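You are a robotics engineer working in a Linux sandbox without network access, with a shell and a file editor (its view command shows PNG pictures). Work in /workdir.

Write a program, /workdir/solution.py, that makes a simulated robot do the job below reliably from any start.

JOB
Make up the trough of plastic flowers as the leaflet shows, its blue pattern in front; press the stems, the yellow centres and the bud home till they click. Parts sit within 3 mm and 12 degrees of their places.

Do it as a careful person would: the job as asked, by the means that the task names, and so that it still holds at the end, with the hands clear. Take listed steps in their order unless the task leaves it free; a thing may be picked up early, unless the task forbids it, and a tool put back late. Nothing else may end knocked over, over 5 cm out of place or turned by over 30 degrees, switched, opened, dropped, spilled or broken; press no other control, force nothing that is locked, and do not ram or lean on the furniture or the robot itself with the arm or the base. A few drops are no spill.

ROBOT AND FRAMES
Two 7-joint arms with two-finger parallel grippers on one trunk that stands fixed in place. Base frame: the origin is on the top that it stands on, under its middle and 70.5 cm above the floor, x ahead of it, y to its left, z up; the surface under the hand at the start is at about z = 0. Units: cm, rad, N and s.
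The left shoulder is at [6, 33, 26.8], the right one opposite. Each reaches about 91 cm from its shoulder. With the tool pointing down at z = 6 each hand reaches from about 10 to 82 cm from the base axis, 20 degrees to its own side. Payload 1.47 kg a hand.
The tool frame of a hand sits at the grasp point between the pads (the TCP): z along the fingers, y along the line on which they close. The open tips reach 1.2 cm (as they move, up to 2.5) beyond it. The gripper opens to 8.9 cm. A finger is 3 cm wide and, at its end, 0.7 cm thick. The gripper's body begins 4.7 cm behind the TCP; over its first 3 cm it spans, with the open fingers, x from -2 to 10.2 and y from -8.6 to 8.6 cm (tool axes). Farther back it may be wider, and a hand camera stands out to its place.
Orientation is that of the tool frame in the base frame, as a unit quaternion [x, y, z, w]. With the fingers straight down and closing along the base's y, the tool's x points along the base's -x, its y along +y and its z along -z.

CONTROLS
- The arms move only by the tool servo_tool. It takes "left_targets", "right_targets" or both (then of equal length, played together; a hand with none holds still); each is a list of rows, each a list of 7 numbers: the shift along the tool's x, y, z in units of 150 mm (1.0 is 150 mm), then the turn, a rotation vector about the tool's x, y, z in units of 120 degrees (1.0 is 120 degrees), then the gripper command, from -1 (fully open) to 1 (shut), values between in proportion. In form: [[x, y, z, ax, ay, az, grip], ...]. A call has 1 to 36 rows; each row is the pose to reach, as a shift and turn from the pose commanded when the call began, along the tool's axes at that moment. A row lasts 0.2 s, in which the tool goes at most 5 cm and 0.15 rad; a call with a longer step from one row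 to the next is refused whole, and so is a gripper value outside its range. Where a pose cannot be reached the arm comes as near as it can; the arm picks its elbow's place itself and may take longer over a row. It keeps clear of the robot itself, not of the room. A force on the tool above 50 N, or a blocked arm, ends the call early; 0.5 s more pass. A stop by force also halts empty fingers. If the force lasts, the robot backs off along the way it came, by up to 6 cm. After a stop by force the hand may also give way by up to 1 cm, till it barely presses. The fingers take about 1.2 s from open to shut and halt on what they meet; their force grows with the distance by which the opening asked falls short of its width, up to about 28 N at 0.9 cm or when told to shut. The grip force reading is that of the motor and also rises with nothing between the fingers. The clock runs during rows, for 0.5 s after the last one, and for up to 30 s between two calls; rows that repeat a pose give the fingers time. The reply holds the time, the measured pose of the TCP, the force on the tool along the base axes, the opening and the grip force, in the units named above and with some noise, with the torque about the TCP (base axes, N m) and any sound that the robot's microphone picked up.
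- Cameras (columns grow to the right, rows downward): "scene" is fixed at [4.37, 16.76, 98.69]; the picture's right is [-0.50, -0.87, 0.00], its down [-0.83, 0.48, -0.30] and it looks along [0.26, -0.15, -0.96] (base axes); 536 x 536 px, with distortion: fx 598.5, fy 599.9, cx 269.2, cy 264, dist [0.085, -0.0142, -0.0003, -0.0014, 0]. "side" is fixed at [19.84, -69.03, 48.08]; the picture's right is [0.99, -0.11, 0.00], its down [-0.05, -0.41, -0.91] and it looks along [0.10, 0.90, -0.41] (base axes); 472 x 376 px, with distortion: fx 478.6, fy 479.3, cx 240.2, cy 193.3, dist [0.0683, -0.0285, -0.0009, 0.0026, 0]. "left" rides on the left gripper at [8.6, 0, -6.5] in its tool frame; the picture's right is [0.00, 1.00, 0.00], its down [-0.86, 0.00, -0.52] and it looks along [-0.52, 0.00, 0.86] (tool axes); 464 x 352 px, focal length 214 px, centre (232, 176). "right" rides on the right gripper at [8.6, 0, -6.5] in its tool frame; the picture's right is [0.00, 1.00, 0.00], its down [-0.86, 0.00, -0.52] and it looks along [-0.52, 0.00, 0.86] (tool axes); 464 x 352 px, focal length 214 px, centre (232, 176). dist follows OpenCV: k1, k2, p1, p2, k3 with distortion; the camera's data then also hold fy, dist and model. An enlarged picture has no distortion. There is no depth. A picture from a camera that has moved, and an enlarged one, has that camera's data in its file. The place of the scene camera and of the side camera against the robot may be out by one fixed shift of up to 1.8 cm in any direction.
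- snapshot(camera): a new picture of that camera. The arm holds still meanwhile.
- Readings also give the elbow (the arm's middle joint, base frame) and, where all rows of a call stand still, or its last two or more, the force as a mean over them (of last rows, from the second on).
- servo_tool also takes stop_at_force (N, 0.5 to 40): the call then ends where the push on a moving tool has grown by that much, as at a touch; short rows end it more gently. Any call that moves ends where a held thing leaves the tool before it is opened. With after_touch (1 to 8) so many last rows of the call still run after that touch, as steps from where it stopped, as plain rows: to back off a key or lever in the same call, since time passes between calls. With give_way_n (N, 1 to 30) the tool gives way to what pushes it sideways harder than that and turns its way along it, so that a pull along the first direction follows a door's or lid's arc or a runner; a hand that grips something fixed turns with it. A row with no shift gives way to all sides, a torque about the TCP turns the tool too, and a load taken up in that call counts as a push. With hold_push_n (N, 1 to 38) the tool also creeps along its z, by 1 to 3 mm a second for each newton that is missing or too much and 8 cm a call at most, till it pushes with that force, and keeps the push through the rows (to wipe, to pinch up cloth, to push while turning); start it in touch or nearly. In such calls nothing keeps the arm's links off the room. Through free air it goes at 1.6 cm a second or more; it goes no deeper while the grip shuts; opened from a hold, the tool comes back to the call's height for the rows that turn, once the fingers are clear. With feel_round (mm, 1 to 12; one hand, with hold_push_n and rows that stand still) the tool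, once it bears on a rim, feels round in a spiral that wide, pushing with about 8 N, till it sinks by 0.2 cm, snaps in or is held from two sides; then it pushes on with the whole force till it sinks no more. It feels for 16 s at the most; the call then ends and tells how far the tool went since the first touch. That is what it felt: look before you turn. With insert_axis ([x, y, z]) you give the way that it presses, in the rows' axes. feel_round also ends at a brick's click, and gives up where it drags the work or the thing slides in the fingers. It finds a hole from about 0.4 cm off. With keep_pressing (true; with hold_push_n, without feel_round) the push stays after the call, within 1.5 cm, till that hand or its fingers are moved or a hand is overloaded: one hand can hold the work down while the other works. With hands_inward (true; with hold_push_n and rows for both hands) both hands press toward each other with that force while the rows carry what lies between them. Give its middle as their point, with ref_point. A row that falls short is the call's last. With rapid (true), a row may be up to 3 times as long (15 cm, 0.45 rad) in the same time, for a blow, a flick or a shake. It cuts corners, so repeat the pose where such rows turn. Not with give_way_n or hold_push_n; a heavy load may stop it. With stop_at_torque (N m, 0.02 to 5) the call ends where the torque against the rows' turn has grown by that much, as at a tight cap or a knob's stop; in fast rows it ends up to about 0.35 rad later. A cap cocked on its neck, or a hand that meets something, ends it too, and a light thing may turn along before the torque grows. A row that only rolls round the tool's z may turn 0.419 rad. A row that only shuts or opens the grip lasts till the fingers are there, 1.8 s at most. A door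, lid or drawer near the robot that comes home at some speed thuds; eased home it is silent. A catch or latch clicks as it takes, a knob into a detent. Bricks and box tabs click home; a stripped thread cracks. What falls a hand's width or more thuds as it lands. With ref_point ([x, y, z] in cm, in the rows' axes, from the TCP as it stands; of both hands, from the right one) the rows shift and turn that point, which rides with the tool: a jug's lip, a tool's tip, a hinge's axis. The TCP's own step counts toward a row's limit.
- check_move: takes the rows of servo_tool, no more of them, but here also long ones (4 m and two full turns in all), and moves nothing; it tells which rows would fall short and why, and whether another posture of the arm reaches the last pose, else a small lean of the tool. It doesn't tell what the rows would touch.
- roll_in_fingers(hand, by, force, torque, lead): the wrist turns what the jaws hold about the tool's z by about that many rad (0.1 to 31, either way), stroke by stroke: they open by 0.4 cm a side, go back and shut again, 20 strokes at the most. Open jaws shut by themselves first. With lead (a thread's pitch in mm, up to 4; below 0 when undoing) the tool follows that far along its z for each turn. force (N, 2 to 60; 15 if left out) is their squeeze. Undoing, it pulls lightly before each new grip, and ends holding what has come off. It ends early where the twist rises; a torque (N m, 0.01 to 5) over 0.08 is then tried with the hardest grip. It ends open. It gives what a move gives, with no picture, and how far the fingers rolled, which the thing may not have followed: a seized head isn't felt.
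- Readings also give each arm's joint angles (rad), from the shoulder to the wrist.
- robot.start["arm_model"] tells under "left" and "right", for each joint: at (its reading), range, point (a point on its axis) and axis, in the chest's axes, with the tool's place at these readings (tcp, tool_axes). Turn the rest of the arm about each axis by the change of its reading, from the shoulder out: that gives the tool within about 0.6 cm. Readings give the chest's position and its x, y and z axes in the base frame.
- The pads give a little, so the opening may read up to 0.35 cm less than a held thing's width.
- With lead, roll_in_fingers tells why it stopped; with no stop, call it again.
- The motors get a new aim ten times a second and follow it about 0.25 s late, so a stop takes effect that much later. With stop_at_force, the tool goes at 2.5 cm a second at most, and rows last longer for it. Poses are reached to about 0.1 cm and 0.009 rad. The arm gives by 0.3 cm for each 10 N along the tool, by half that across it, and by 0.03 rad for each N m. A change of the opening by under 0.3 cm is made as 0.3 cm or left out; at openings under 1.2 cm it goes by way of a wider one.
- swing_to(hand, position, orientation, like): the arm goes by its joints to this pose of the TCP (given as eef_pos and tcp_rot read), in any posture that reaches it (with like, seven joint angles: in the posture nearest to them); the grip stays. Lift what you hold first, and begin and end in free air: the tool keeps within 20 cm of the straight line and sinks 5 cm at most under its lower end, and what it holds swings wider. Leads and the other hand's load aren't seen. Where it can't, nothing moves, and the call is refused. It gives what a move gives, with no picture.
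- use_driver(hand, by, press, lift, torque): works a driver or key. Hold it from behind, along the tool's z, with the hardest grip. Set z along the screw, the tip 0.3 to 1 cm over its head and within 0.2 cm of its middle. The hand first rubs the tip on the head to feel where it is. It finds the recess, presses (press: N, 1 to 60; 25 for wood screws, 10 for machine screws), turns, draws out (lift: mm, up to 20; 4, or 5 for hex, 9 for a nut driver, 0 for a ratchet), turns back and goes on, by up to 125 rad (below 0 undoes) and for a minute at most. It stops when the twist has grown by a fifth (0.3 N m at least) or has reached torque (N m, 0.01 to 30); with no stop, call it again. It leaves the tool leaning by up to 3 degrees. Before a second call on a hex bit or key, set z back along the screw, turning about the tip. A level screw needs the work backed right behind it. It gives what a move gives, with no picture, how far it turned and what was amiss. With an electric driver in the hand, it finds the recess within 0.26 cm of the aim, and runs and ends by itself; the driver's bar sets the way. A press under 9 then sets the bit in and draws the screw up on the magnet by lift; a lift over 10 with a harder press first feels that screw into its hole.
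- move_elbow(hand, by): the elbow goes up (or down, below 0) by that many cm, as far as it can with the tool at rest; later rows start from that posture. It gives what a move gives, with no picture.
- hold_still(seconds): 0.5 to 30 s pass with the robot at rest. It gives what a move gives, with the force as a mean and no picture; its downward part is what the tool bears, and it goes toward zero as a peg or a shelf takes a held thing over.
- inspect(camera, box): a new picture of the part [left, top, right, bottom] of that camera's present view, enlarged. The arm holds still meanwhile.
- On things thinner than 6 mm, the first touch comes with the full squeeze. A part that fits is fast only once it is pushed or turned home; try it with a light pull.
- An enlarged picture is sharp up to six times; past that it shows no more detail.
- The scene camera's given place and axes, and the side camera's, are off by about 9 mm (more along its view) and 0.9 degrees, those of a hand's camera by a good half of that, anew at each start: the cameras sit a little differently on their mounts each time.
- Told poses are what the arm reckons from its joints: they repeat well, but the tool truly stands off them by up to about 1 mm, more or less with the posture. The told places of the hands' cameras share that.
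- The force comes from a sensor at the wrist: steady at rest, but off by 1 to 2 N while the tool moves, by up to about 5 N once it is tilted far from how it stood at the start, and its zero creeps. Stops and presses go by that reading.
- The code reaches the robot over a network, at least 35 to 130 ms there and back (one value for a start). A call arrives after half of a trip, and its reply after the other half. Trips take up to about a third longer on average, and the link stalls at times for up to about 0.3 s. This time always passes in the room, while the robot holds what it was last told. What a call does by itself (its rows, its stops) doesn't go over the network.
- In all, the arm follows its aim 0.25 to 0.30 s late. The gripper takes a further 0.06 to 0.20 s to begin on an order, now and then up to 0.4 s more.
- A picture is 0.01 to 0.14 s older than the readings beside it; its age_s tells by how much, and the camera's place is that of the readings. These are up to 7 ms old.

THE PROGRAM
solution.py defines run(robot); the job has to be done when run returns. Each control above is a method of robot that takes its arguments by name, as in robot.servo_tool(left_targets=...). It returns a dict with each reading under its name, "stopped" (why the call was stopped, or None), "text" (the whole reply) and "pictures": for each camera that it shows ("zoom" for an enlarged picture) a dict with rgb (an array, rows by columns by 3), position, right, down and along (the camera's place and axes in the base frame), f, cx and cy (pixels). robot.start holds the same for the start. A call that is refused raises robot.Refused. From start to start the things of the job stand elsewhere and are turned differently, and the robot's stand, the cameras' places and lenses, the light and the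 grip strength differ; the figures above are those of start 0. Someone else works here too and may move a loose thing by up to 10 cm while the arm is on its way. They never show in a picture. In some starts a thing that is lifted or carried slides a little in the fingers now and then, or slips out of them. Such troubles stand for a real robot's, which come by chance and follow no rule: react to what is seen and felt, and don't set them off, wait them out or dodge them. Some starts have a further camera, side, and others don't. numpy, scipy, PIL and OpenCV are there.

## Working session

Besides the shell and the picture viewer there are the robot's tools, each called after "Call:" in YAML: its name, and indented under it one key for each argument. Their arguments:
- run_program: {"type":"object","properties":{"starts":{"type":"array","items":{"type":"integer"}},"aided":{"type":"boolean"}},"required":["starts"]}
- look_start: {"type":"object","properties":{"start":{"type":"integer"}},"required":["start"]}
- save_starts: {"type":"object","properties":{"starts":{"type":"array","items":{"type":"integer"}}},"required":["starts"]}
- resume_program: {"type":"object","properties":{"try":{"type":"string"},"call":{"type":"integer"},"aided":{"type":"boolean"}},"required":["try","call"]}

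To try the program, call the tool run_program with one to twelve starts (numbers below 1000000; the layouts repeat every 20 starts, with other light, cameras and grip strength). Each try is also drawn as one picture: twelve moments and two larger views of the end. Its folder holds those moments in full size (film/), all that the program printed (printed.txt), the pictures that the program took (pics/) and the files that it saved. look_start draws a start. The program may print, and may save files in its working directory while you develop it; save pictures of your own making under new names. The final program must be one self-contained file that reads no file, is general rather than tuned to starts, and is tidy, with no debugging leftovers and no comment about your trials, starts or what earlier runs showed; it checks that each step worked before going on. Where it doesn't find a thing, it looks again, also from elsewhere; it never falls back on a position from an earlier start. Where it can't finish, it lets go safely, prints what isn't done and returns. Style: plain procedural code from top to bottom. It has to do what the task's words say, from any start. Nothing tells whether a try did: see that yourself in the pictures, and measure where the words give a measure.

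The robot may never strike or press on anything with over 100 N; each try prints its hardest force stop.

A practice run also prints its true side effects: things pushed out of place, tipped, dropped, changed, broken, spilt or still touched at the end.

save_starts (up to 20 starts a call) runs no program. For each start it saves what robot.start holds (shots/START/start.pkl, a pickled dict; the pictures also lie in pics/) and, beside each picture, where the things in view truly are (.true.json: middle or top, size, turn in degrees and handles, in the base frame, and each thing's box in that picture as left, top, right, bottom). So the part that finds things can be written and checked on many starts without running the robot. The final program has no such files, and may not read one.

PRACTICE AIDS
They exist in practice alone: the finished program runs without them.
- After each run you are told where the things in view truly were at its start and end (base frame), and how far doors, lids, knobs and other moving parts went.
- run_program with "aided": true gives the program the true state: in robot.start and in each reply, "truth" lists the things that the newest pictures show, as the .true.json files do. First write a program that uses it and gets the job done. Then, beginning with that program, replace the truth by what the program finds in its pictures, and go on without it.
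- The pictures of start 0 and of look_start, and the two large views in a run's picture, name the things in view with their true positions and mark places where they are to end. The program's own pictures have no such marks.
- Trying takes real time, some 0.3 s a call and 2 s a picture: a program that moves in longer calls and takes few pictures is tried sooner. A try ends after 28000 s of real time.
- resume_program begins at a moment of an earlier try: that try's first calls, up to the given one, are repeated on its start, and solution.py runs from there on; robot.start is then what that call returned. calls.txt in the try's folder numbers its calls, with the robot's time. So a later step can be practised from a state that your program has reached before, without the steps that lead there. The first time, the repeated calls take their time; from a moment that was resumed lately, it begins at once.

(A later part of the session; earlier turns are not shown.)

```bash
cd /workdir; wc -l src/*; cat src/00_head.py src/10_arms.py
```

```text
   78 src/00_head.py
  127 src/10_arms.py
   73 src/20_mesh.py
   48 src/25_shapes.py
  280 src/30_move.py
  264 src/40_see.py
  171 src/50_survey.py
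  178 src/55_find.py
  205 src/60_plan.py
  278 src/70_handle.py
  108 src/80_job.py
 1810 total
"""Make up the trough of plastic flowers as the leaflet shows.

Units are cm, N and degrees (joint angles in rad). A pose is a 4 x 4 matrix.
The file runs from the bottom layer up: poses, the arms, the shapes of the
parts, clearance and moves, seeing, handling, and last the job itself.
"""
from functools import cache, lru_cache
from itertools import combinations, product

import cv2
import numpy as np
from scipy import ndimage
from scipy.optimize import least_squares, linear_sum_assignment
from scipy.spatial import cKDTree
from scipy.spatial.distance import cdist
from scipy.spatial.transform import Rotation

HANDS = ('left', 'right')
UP = np.array([0., 0., 1.])
NOW = {}      # the robot, its latest readings and the place of the bench
ARMS = {}     # per hand: joints, camera mount, opening and load
THINGS = []   # what has been found: dicts with kind, colour and pose


class Trouble(Exception):
    """A step did not work out; the caller may try it anew."""


# ---------------------------------------------------------------- poses

def frame(place=(0, 0, 0), axes=np.eye(3)):
    pose = np.eye(4)
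    pose[:3, :3], pose[:3, 3] = axes, place
    return pose


def turned(axis, degrees):
    return frame(axes=Rotation.from_euler(axis, degrees, degrees=True).as_matrix())


def shifted(pose, by):
    return frame(pose[:3, 3] + by, pose[:3, :3])


def inv(pose):
    return frame(-pose[:3, :3].T @ pose[:3, 3], pose[:3, :3].T)


def carry(pose, points):
    return np.asarray(points, float) @ pose[:3, :3].T + pose[:3, 3]


def unit(vectors):
    return vectors / (np.linalg.norm(vectors, axis=-1, keepdims=True) + 1e-12)


def apart(a, b):
    """Distance and angle between two poses."""
    step = inv(a) @ b
    return np.linalg.norm(step[:3, 3]), np.degrees(Rotation.from_matrix(step[:3, :3]).magnitude())


def tilt(pose):
    return np.degrees(np.arccos(np.clip(pose[2, 2], -1, 1)))


def heading(pose):
    return np.degrees(np.arctan2(pose[1, 0] - pose[0, 1], pose[0, 0] + pose[1, 1]))


def wrapped(degrees, period=360.):
    return (degrees + period / 2) % period - period / 2


def downward(yaw, lean=0., roll=0.):
    """Tool pointing down with its camera toward yaw; lean raises the camera."""
    return turned('z', yaw) @ turned('x', 180) @ turned('y', lean) @ turned('x', roll)


# ---------------------------------------------------------------- the arms

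UPPER_ARM = np.array([5.25, 0, 29.3])
FOREARM = np.array([-7.75, 0, 34.25])
WRIST = np.array([-7.6, 0, 24.68])
WIDEST = 8.9


def about_z(angle):
    c, s, o = np.cos(angle), np.sin(angle), np.zeros(len(angle))
    return np.stack([c, -s, o, s, c, o, o, o, o + 1], -1).reshape(-1, 3, 3)


def about_y(angle):
    c, s, o = np.cos(angle), np.sin(angle), np.zeros(len(angle))
    return np.stack([c, o, s, o, o + 1, o, -s, o, c], -1).reshape(-1, 3, 3)


def read_arms(start):
    for hand in HANDS:
        model = start['arm_model'][hand]
        back, signs = np.eye(3), []
        for axis, at, k in zip(model['axis'], model['at'], (2, 1, 2, 1, 2, 1, 2)):
            signs.append(np.sign((back @ axis)[k]))
            back = back @ Rotation.from_rotvec(-at * unit(np.array(axis))).as_matrix()
        ARMS[hand] = dict(
            signs=np.array(signs), range=np.array(model['range']),
            shoulder=np.array(model['point'][0]) + start['chest position'],
            roll=np.radians(heading(back @ np.array(model['tool_axes']).T)),
            gap=start[hand + '_finger_gap'], load=None, mount=np.eye(4))


def links(hand, joints):
    """Origins and axes of the seven links, for each row of joint angles."""
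    arm = ARMS[hand]
    t = np.atleast_2d(joints) * arm['signs']
    axes = [about_z(t[:, 0])]
    for k in range(1, 6):
        axes.append(axes[-1] @ (about_y if k % 2 else about_z)(t[:, k]))
    axes.append(axes[-1] @ about_z(t[:, 6] + arm['roll']))
    shoulder = np.tile(arm['shoulder'], (len(t), 1))
    elbow = shoulder + axes[2] @ UPPER_ARM
    wrist = elbow + axes[3] @ FOREARM
    origins = [shoulder, shoulder, elbow, elbow, wrist, wrist, wrist + axes[5] @ WRIST]
    return np.stack(origins, 1), np.stack(axes, 1)


def tool_at(hand, joints):
    origins, axes = links(hand, joints)
    return frame(origins[0, 6], axes[0, 6])


def postures(hand, pose, count=240):
    """Joint angles that give this tool pose, sampled along the last joint."""
    arm = ARMS[hand]
    t7 = np.linspace(-3.0, 3.0, count)
    sixth = pose[:3, :3] @ about_z(-t7 - arm['roll'])
    line = pose[:3, 3] - sixth @ WRIST - arm['shoulder']
    span = np.linalg.norm(line, axis=1)
    a, b = np.linalg.norm(UPPER_ARM), np.linalg.norm(FOREARM)
    bend = (span ** 2 - a ** 2 - b ** 2) / (2 * a * b)
    t4 = np.arctan2(*UPPER_ARM[::2]) - np.arctan2(*FOREARM[::2]) + np.arccos(np.clip(bend, -1, 1))
    chord = UPPER_ARM + about_y(t4) @ FOREARM
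    slant = np.arctan2(chord[:, 0], chord[:, 2])
    aim = about_z(np.arctan2(line[:, 1], line[:, 0])) @ about_y(np.arccos(line[:, 2] / span))
    y = np.einsum('nji,nj->ni', aim, sixth[:, :, 1])
    swivel = -np.cos(t4 - slant) * y[:, 2] / (np.sin(t4 - slant) * np.hypot(y[:, 0], y[:, 1]) + 1e-12)
    found = []
    for side in (1, -1):
        psi = np.arctan2(y[:, 1], y[:, 0]) + side * np.arccos(np.clip(swivel, -1, 1))
        third = aim @ about_z(psi) @ about_y(-slant)
        rest = np.swapaxes(third @ about_y(t4), 1, 2) @ sixth
        t5, t6 = np.arctan2(-rest[:, 0, 1], rest[:, 1, 1]), np.arctan2(-rest[:, 2, 0], rest[:, 2, 2])
        for s in (1, -1):
            t1 = np.arctan2(s * third[:, 1, 2], s * third[:, 0, 2])
            t2 = s * np.arccos(np.clip(third[:, 2, 2], -1, 1))
            t3 = np.arctan2(s * third[:, 2, 1], -s * third[:, 2, 0])
            joints = np.stack([t1, t2, t3, t4, t5, t6, t7], 1) * arm['signs']
            inside = ((joints > arm['range'][:, 0] + 0.1) & (joints < arm['range'][:, 1] - 0.1)).all(1)
            found.append(joints[inside & (abs(bend) < 0.985) & (abs(swivel) < 1)])
    return np.concatenate(found)


def tip_reach(gap):
    """How far the finger tips stand beyond the tool point at this opening."""
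    return np.sqrt(5.5 ** 2 - (gap / 2 - 0.9) ** 2) - 3.0


def chain(points, radius):
    """Balls (x, y, z, r) along a broken line."""
    balls = [[*points[0], radius]]
        count = int(np.ceil(np.linalg.norm(np.subtract(b, a)) / radius))
        balls += [[*p, radius] for p in np.linspace(a, b, count + 1)[1:]]
    return balls


ARM_HULL = [
    (1, chain([(0, 0, 0), (0, -8, 0), (0, -8, 9), (0, 0, 13), (0, 0, 20)], 5.5)),
    (2, chain([(-5.25, 0, -9), (-3, -5, -4), (0, -6, 0)], 5.5)),
    (3, chain([(0, 6, 0), (-7.75, 3, 3), (-7.75, 0, 16)], 6.0)),
    (4, chain([(0, 0, -18), (0, 8, -9), (0, 8, 0), (0, -2, 0)], 4.8)),
    (5, chain([(0, 0, 0), (-7.6, 0, 0)], 5.3) + chain([(-7.6, 0, 4), (-7.6, 0, 9)], 4.6))]
ARM_LINK = np.array([k for k, balls in ARM_HULL for _ in balls])
ARM_BALLS = np.array([ball for _, balls in ARM_HULL for ball in balls], float)


@lru_cache(maxsize=200)
def hand_balls(gap):
    """The gripper, its fingers and its camera as balls in the tool frame."""
    tip, y = tip_reach(gap), gap / 2
    half = chain([(x, y + 0.35, tip - z) for x, z in ((-1.15, 3.7), (-1.15, 0.36), (1.15, 0.36), (1.15, 3.7))], 0.36)
    half += chain([(0, y + 0.7, tip - 1.3), (0, y + 0.7, tip - 3.7)], 0.7)
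    for x in (-0.6, 0.6):
        half += chain([(x, y + 1.3, tip - 4.9), (x, y + 2.8, tip - 6.0), (x / 3, 4.1 + 0.36 * gap, tip - 7.0)], 1.3)
        half += [[x, 1.1, -6.7, 2.2], [x, 3.3, -6.7, 2.2]]
    half += [[0, 0.7, -9.5, 3.4], [0, 2.2, -9.5, 3.4], [0, 1.5, -13, 4.0]]
    middle = [[-4.2, 0, -9, 2.3], [-4.2, 0, -11.3, 2.3], [8.9, 0, -7.0, 2.3], [6.2, 0, -10.2, 1.4]]
    return np.vstack([half, np.array(half) * [1, -1, 1, 1], middle])


def arm_points(hand, joints):
    origins, axes = links(hand, joints)
    centres = ARM_BALLS[:, :3] * [1, 1 if hand == 'left' else -1, 1]
    return origins[:, ARM_LINK] + np.einsum('nkij,kj->nki', axes[:, ARM_LINK], centres)
```

```bash
cd /workdir; cat src/20_mesh.py src/25_shapes.py
```

```text
# ---------------------------------------------------------------- shapes

def grid_faces(rows, columns, closed):
    index = np.arange(rows * columns).reshape(rows, columns)
    if closed:
        index = np.c_[index, index[:, 0]]
    a, b, c, d = (part.ravel() for part in (index[:-1, :-1], index[:-1, 1:], index[1:, 1:], index[1:, :-1]))
    return np.r_[np.c_[a, b, c], np.c_[a, c, d]]


def lathe(profile, sides=20):
    """A round piece from (radius, height) pairs."""
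    angles = np.arange(sides) * 2 * np.pi / sides
    points = [(r * np.cos(a), r * np.sin(a), z) for r, z in profile for a in angles]
    return [(np.array(points), grid_faces(len(profile), sides, True))]


def slab(profile, corner, pose=np.eye(4)):
    """A box-like piece with cut corners from (half length, half width, height) rings."""
    points = []
    for x, y, z in profile:
        cut = min(corner, x / 2, y / 2)
        half = [(x, y - cut, z), (x - cut, y, z), (cut - x, y, z), (-x, y - cut, z)]
        points += half + [(-u, -v, w) for u, v, w in half]
    return [(carry(pose, points), grid_faces(len(profile), 8, True))]


def brick(x, y, low, high, corner=0.02, pose=np.eye(4)):
    return slab([(0.01, 0.01, low), (x, y, low), (x, y, high), (0.01, 0.01, high)], corner, pose)


def hub(radius, height):
    return lathe([(0.01, 0), (radius, 0), (radius, height), (0.01, height)])


def petals(count, ribs):
    """A ring of petals. A rib is radius, height, half width, and how far its ends lie in and up."""
    points = [(r - inward * a * a, half * a, z + rise * a * a)
              for r, z, half, inward, rise in ribs for a in np.linspace(-1, 1, 5)]
    return [(carry(turned('z', 360 * k / count), points), grid_faces(len(ribs), 5, False)) for k in range(count)]


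def thinned(points, step):
    return points[np.unique(np.round(points / step) @ [1e8, 1e4, 1], return_index=True)[1]]


def surface(pieces, step):
    """Points all over the pieces, about a step apart."""
    cloud = []
    for points, faces in pieces:
        for a, b, c in points[faces]:
            n, m, o = (int(np.linalg.norm(side) / step) + 2 for side in (a - b, b - c, c - a))
            a, b, c = (a, b, c) if n <= min(m, o) else (b, c, a) if m <= o else (c, a, b)
            cloud.append(np.linspace(np.linspace(a, b, min(n, m, o)), c, max(n, m, o)).reshape(-1, 3))
    return thinned(np.vstack(cloud), step)


def shape(pieces, unseen=(), step=0.22, **facts):
    """Join pieces to one mesh. Unseen pieces have another colour: they only take up room."""
    starts = np.cumsum([0] + [len(points) for points, _ in pieces])
    points = np.vstack([points for points, _ in pieces])
    faces = np.vstack([faces + start for (_, faces), start in zip(pieces, starts)])
    sides = {}
    for k, face in enumerate(faces):
        for a, b in zip(face, np.roll(face, 1)):
            sides.setdefault((min(a, b), max(a, b)), []).append(k)
    cloud = surface([*pieces, *unseen], step)
    middle = np.array([0, 0, (cloud[:, 2].min() + cloud[:, 2].max()) / 2])
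    return dict(pieces=pieces, points=points, faces=faces, edges=np.array(list(sides)), cloud=cloud, middle=middle,
                beside=np.array([(pair[0], pair[-1]) for pair in sides.values()]), height=cloud[:, 2].max(),
                radius=np.linalg.norm(cloud - middle, axis=1).max(), **facts)


FOOT = [(0.01, 0), (0.38, 0), (0.49, 0.15), (0.49, 3.7)]
COLLAR = 4.06
PIN = 3.65
SOIL = 6.2
ROUND = 15
RODS = ('short', 'medium', 'long', 'bud')
HOLES = np.array([[-7.5, 0, SOIL], [0, 0, SOIL], [7.5, 0, SOIL], [4.0, 2.4, SOIL]])


def stem(length):
    shaft = [(0.7, 3.85), (0.7, COLLAR), (0.42, COLLAR), (0.42, length - PIN)]
    pin = [(0.26, length - PIN), (0.26, length - 0.12), (0.19, length), (0.01, length)]
    return shape(lathe(FOOT + shaft + pin, 14), period=ROUND)


def pads(gap):
    """The ends of the fingers in the tool frame."""
    pieces = []
    for side in (0, 180):
        pose = turned('z', side) @ frame([0.06 * (1 - side / 90), gap / 2, tip_reach(gap) - 2.03]) @ turned('x', -90)
        pieces += brick(1.5, 1.95, 0, 0.2, 0.28, pose) + brick(1.5, 2.06, 0.2, 0.7, 0.18, pose) + brick(0.72, 1.3, 0.7, 1.39, 0.35, pose)
    return shape(pieces)


SHAPES = dict(
    board=shape(brick(14.5, 27, 0, 0.8, pose=frame([3, 0, 0])), step=2),
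    rack=shape(brick(2, 9.5, 0, 3)),
    trough=shape(slab([(10.4, 3.75, 0), (10.75, 4.1, 6.8), (10.4, 3.75, 6.8), (10.4, 3.75, SOIL), (0.01, 0.01, SOIL)], 0.6), period=360),
    short=stem(11.8), medium=stem(14.8), long=stem(17.8),
    bud=shape(lathe(FOOT + [(0.36, 3.7), (0.36, 14.8), (0.75, 15.33), (0.8, 15.93), (0.01, 15.93)], 14),
              lathe([(0.8, 15.93), (0.98, 16.64), (0.81, 17.62), (0.19, 18.54), (0.01, 18.54)]), period=ROUND),
    leaf=shape(hub(0.79, 1.37) + petals(2, [
        [0.66, 0.52, 0.21, 0.02, -0.11], [1.21, 0.92, 0.94, -0.11, 0.12], [1.73, 1.18, 1.15, -0.03, 0.18],
        [2.35, 1.45, 1.09, 0.05, 0.2], [3.01, 1.62, 0.72, 0.09, 0.12], [3.61, 1.53, 0.12, 0.02, 0.03]]), period=180),
    calyx=shape(hub(0.8, 1.16) + petals(5, [
        [0.56, 0.66, 0.11, 0.04, 0.05], [0.92, 0.78, 0.41, -0.07, 0.09], [1.19, 0.88, 0.47, -0.04, 0.05],
        [1.5, 0.99, 0.42, -0.05, 0], [1.79, 1.02, 0.3, 0.08, 0.01]]), period=72),
    large=shape(hub(0.61, 0.6) + petals(6, [
        [0.55, 0.22, 0.3, 0.08, 0], [1.61, 0.48, 0.84, 0.15, -0.04], [2.49, 0.73, 1.22, 0.39, -0.11],
        [2.67, 1.01, 1.39, 0.38, -0.06], [2.82, 1.63, 1.18, 0.2, -0.09], [2.94, 2.06, 0.84, 0.12, 0.03],
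        [3.0, 2.27, 0.43, 0.06, 0.01]]), period=60),
    small=shape(hub(0.61, 0.6) + petals(5, [
        [0.55, 0.2, 0.33, 0.11, 0], [1.29, 0.35, 0.78, 0.24, -0.03], [1.72, 0.45, 1.05, 0.35, -0.04],
        [1.85, 0.83, 1.14, 0.35, -0.09], [1.98, 1.43, 0.92, 0.26, 0.1], [2.04, 1.78, 0.65, 0.11, -0.07],
        [2.06, 1.86, 0.28, 0.05, 0.01]]), period=72),
    centre=shape(lathe([(0.01, 0), (0.805, 0), (0.805, 1.57), (0.4, 1.99), (0.01, 1.99)]), period=ROUND))
```

```bash
cd /workdir; cat src/30_move.py
```

```text
# ---------------------------------------------------------------- clearance

BOARD_TOP = 0.8
# A zone is the pose of its middle and its half sizes. Those of the furniture are given from
# the bench frame, which lies on the table under the trough's place on the board.
FURNITURE = [
    (frame([2.45, 46.75, 0]) @ turned('z', -9.4), (11, 16.8, 41.5)),   # trolley
    (frame([26.75, 52.5, 0]) @ turned('z', 4), (8.8, 20.3, 110)),      # shelves
    (frame([6, -45, 0]), (17, 15.5, 7.5)),                             # mallet and box
    (frame([38.5, -53.5, 0]), (21.5, 16.5, 30)),                       # cans and bottle
    (frame([30.1, 2, 11.1]) @ turned('y', 27), (5, 21.2, 15.5))]       # leaflet
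BOARD = (frame([3, 0, 0]), (14.5, 27, BOARD_TOP))
TABLE = (frame([45, 15, -5]), (55, 105, 5))
POST = (frame([0.25, 0, 0]), (8.25, 6, 110))
FREE_AIR = 1.2


def on_bench(zones):
    return [(NOW['bench'] @ pose, half) for pose, half in zones]


def points_of(things):
    return np.vstack([carry(thing['pose'], SHAPES[thing['kind']]['cloud']) for thing in things] + [[0, 0, -99]])


def all_but(*things):
    """The things that stand about, less these and less what a hand holds."""
    left_out = [*things, *(ARMS[hand]['load'] for hand in HANDS)]
    return [thing for thing in THINGS if not any(thing is other for other in left_out)]


def forget(thing):
    THINGS[:] = [other for other in THINGS if other is not thing]


def surroundings(hand, things, parked=False):
    """All that this hand's arm has to keep off: zones, points of things, the robot."""
    other = HANDS[hand == 'left']
    joints = ARMS[other]['park'] if parked else joints_now(other)
    balls = hand_balls(WIDEST)[::4]
    robot = [np.c_[arm_points(other, joints)[0], ARM_BALLS[:, 3]],
             np.c_[carry(tool_at(other, joints), balls[:, :3]), balls[:, 3] + 1.5]]
    for x, y, z in (ARMS[h]['shoulder'] for h in HANDS):
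        robot.append(chain([(x, y, -2), (x, y, 0)], 6.6) + chain([(x, y, 4), (x, y, z - 6)], 5.0))
    points = points_of(things)
    return dict(zones=[(inv(pose), half) for pose, half in on_bench(FURNITURE + [BOARD] + NOW['unknown']) + [TABLE, POST]],
                things=cKDTree(points), sketch=cKDTree(thinned(points, 0.8)), robot=np.vstack(robot), others=len(robot[0]) + len(robot[1]))


def room_at(points, radii, around, robot, enough=4.0):
    """Least gap between each set of balls and the surroundings, as far as it matters."""
    flat = points.reshape(-1, 3)
    reach = enough + radii.max()
    gap = around['sketch' if radii.min() > 4 else 'things'].query(flat, distance_upper_bound=reach)[0]
    robot = robot[np.linalg.norm(robot[:, :3] - np.clip(robot[:, :3], flat.min(0), flat.max(0)), axis=1) < reach + robot[:, 3]]
    gap = np.minimum(gap, (cdist(flat, robot[:, :3]) - robot[:, 3]).min(1, initial=99))
    for inward, half in around['zones']:
        beyond = np.maximum(abs(carry(inward, flat)) - half, 0)
        gap = np.minimum(gap, np.sqrt(np.einsum('ij,ij->i', beyond, beyond)))
    return np.minimum((gap.reshape(points.shape[:2]) - radii).min(1), enough)


def hand_room(poses, balls, around, enough=4.0):
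    poses = np.asarray(poses)
    points = np.einsum('nij,kj->nki', poses[:, :3, :3], balls[:, :3]) + poses[:, None, :3, 3]
    return room_at(points, balls[:, 3], around, around['robot'], enough)


def arm_room(hand, joints, around):
    """Least gap of the arm to its surroundings and to itself, for each row of joint angles."""
    points, far = arm_points(hand, joints), ARM_LINK >= 4
    room = np.minimum(room_at(points[:, far], ARM_BALLS[far, 3], around, around['robot']),
                      room_at(points[:, ~far], ARM_BALLS[~far, 3], around, around['robot'][:around['others']]))
    origins, axes = links(hand, joints)
    ends = origins[:, 6, None] + np.einsum('nij,kj->nki', axes[:, 6], [[0, 0, -2], [0, 0, -9], [8.9, 0, -7]])
    ends, radii = np.concatenate([ends, points[:, far]], 1), np.r_[3, 4.5, 2, ARM_BALLS[far, 3]]
    own = np.linalg.norm(ends[:, :, None] - points[:, None, ARM_LINK == 1], axis=3) - radii[:, None] - 7.0
    return np.minimum(room, own.min((1, 2)))


def load_balls(thing, grasp):
    """Balls round a thing that is held; grasp is its pose in the tool frame."""
    cloud = thinned(SHAPES[thing['kind']]['cloud'], 0.7 + 0.8 * (thing['kind'] == 'trough'))
    return np.c_[carry(grasp, cloud), np.full(len(cloud), 0.1)]


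def carried_balls(hand):
    arm = ARMS[hand]
    balls = hand_balls(NOW['read'][hand + '_finger_gap'])
    return balls if arm['load'] is None else np.vstack([balls, load_balls(arm['load'], arm['load']['grasp'])])


def best_postures(hand, poses, around, first=None):
    """Postures for the first pose, best first, from which the arm can follow all the poses; and their costs."""
    first = joints = postures(hand, poses[0], 120) if first is None else first
    room, strain = np.full(len(first), 9.), np.zeros(len(first))
    for k, pose in enumerate(poses):
        following = postures(hand, pose, 480) if k else first
        if not len(following) or not (room > 0.5).any():
            return first[:0], strain[:0]
        steps = cdist(joints, following)
        joints = following[steps.argmin(1)]
        room = np.where(steps.min(1) < 0.9, np.minimum(room, arm_room(hand, joints, around)), -1)
        spare = np.minimum(joints - ARMS[hand]['range'][:, 0], ARMS[hand]['range'][:, 1] - joints)
        strain = np.maximum(strain, 6 * np.maximum(0.45 - spare, 0).sum(1) + 2 * steps.min(1))
    cost = (1.5 * np.maximum(4 - room, 0) + strain + abs(first[:, 2]) + 0.6 * abs(first[:, 4])
            + 0.15 * abs(first - joints_now(hand)).sum(1))
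    ranks = [k for k in np.argsort(cost) if room[k] > 0.5]
    return first[ranks], cost[ranks]


def find_way(hand, goal, around, patience):
    """Postures that lead to the goal along straight, clear lines of the joints; two trees grow till they meet."""
    start, balls, chance = joints_now(hand), carried_balls(hand), NOW['chance']
    low, high = ARMS[hand]['range'][:, 0] + 0.1, ARMS[hand]['range'][:, 1] - 0.1

    def room(joints):
        origins, axes = links(hand, joints)
        poses = np.concatenate([axes[:, 6], origins[:, 6, :, None]], 2)
        return np.minimum(arm_room(hand, joints, around), hand_room(poses, balls, around)), origins[:, 6]

    ends = np.minimum(room(np.array([start, goal]))[0] - 0.25, FREE_AIR)

    def clear(a, b, margin):
        count = int(np.ceil(abs((b - a) * [6, 6, 4, 4, 3, 3, 1.5]).max() * 5)) + 2
        for share in (np.linspace(0, 1, 7), np.linspace(0, 1, count)):
            joints = a + (b - a) * share[:, None]
            need = np.minimum(*(end + margin ** 2 * abs(joints - near).max(1) for end, near in zip(ends, (start, goal))))
            gap, path = room(joints)
            stray = np.linalg.norm(path - (path[0] + (path[-1] - path[0]) * share[:, None]), axis=1).max()
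            if (gap < np.minimum(need, margin)).any() or stray > 15 or path[:, 2].min() < path[[0, -1], 2].min() - 3.5 or path[:, 0].min() < 0:
                return False
        return True

    if clear(start, goal, 2.0):
        return [goal]
    trees = [[[start]], [[goal]]]
    for turn in range(patience):
        margin, side = 2.0 if turn < 250 else 1.1, turn % 2
        root = trees[side][0][0]
        if turn < 8:
            lifted = np.vstack([postures(hand, shifted(tool_at(hand, root), (5 + 3 * turn) * UP)), root])[:-1]
            aim = lifted[np.linalg.norm(lifted - root, axis=1).argmin()] if len(lifted) else root
        else:
            aim = np.clip(root + (trees[1 - side][0][0] - root) * chance.uniform(0, 1, 7) ** 2 + chance.normal(0, chance.uniform(0.1, 0.9), 7), low, high)
        branch = min(trees[side], key=lambda way: np.linalg.norm(way[-1] - aim))
        stop = branch[-1] + (aim - branch[-1]) / max(1, np.linalg.norm(aim - branch[-1]) / chance.uniform(0.3, 1.5 + 2 * (turn < 8)))
        if not clear(branch[-1], stop, margin):
            continue
        trees[side].append([*branch, stop])
        for other in sorted(trees[1 - side], key=lambda way: np.linalg.norm(way[-1] - stop))[:3]:
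            if clear(stop, other[-1], margin):
                way = [*branch, stop, *other[::-1]][::1 - 2 * side]
                short = [0]
                while short[-1] < len(way) - 1:
                    short.append(next(k for k in range(len(way) - 1, short[-1], -1) if k == short[-1] + 1 or clear(way[short[-1]], way[k], margin)))
                return [way[k] for k in short[1:]]
    return []


# ---------------------------------------------------------------- moves

def order(control, **arguments):
    """Call one of the robot's controls and keep its readings."""
    try:
        reply = getattr(NOW['robot'], control)(**arguments)
    except NOW['robot'].Refused as refusal:
        raise Trouble(f'{control} was refused: {refusal}') from None
    if 'left_eef_pos' in reply:
        NOW['read'] = reply
    NOW['clicks'] += any(line.startswith('heard') and ('snap' in line or 'click' in line) for line in reply.get('text', '').splitlines())
    NOW['settled'] = control in ('hold_still', 'snapshot', 'inspect')
    return reply


def tool(hand):
    read = NOW['read']
    return frame(read[hand + '_eef_pos'], Rotation.from_quat(read[hand + '_tcp_rot']).as_matrix())


def joints_now(hand):
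    return np.array(NOW['read'][hand + '_joint angles'], float)


def force(hand):
    return np.array(NOW['read'][hand + '_contact_force'], float)


def opening(hand):
    return NOW['read'][hand + '_finger_gap']


def gripping(hand):
    return opening(hand) > 0.35 and NOW['read'][hand + '_grasp_force'] > 2


def check_grip(hand):
    load = ARMS[hand]['load']
    if load is not None and not gripping(hand):
        ARMS[hand]['load'] = None
        forget(load)
        raise Trouble(f"the {load['colour']} {load['kind']} is not in the fingers")


def servo(hand, step, pace=3.0, rest=0, **options):
    """Move by a step given in the tool frame, at most pace cm a row, then rest some rows."""
    shift, turn = step[:3, 3], Rotation.from_matrix(step[:3, :3]).as_rotvec()
    count = int(np.clip(np.ceil(max(np.linalg.norm(shift) / pace, np.linalg.norm(turn) / 0.1)), 1, 36 - rest))
    grip = float(np.clip(1 - 2 * ARMS[hand]['gap'] / WIDEST, -1, 1))
    rows = [[*(shift * k / count / 15), *(turn * k / count / np.radians(120)), grip]
            for k in [*range(1, count + 1), *[count] * rest]]
    return order('servo_tool', **{hand + '_targets': np.array(rows).tolist()}, **options)


def slide(hand, by, **options):
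    """Shift the tool by a vector given in the base frame."""
    return servo(hand, frame(tool(hand)[:3, :3].T @ by), **options)


def glide(hand, pose, **options):
    """Go straight to a pose nearby."""
    return servo(hand, inv(tool(hand)) @ pose, **options)


def set_gap(hand, gap):
    ARMS[hand]['gap'] = float(np.clip(gap, 0, WIDEST))
    return servo(hand, np.eye(4))


def swing(hand, goals):
    """Go through free air to the first of these postures that there is a way to."""
    around = surroundings(hand, all_but())
    for patience, goal in product((250, 2000), goals[:32:8]):
        way = find_way(hand, goal, around, patience)
        for joints in way:
            pose = tool_at(hand, joints)
            try:
                reply = order('swing_to', hand=hand, position=pose[:3, 3].tolist(), like=joints.tolist(),
                              orientation=Rotation.from_matrix(pose[:3, :3]).as_quat().tolist())
            except Trouble:
                break
            if reply['stopped'] or apart(tool(hand), pose)[0] > 1:
                raise Trouble(f'the {hand} arm was stopped on its way')
            check_grip(hand)
            if joints is way[-1]:
                return
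    raise Trouble(f'there is no free way for the {hand} arm')


def is_parked(hand):
    return abs(joints_now(hand) - ARMS[hand]['park']).max() < 0.3


def park(hand):
    if not is_parked(hand):
        swing(hand, [ARMS[hand]['park']])


def go_to(hand, poses, gap=None):
    """Swing to the first pose, in a posture from which the arm can glide through the others."""
    park(HANDS[hand == 'left'])
    if gap is not None:
        if hand_room([tool(hand)], hand_balls(gap), surroundings(hand, all_but()))[0] < 1:
            slide(hand, 4 * UP, stop_at_force=8)
        set_gap(hand, gap)
    swing(hand, best_postures(hand, poses, surroundings(hand, all_but()))[0])


def can_glide(hand, poses, around, room=0.8):
    """Whether the hand, with what it holds, can go straight through these poses from where it is."""
    poses = [tool(hand), *poses]
    path = []
    for a, b in zip(poses, poses[1:]):
        turn, count = Rotation.from_matrix((inv(a) @ b)[:3, :3]).as_rotvec(), int(np.dot(apart(a, b), [1, 0.2])) + 1
        path += [shifted(a @ frame(axes=Rotation.from_rotvec(turn * k / count).as_matrix()), (b - a)[:3, 3] * k / count)
                 for k in range(1, count + 1)]
    return (hand_room(path, carried_balls(hand), around, 1.5).min() >= room
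            and len(best_postures(hand, poses, around, joints_now(hand)[None])[0]) > 0)
```

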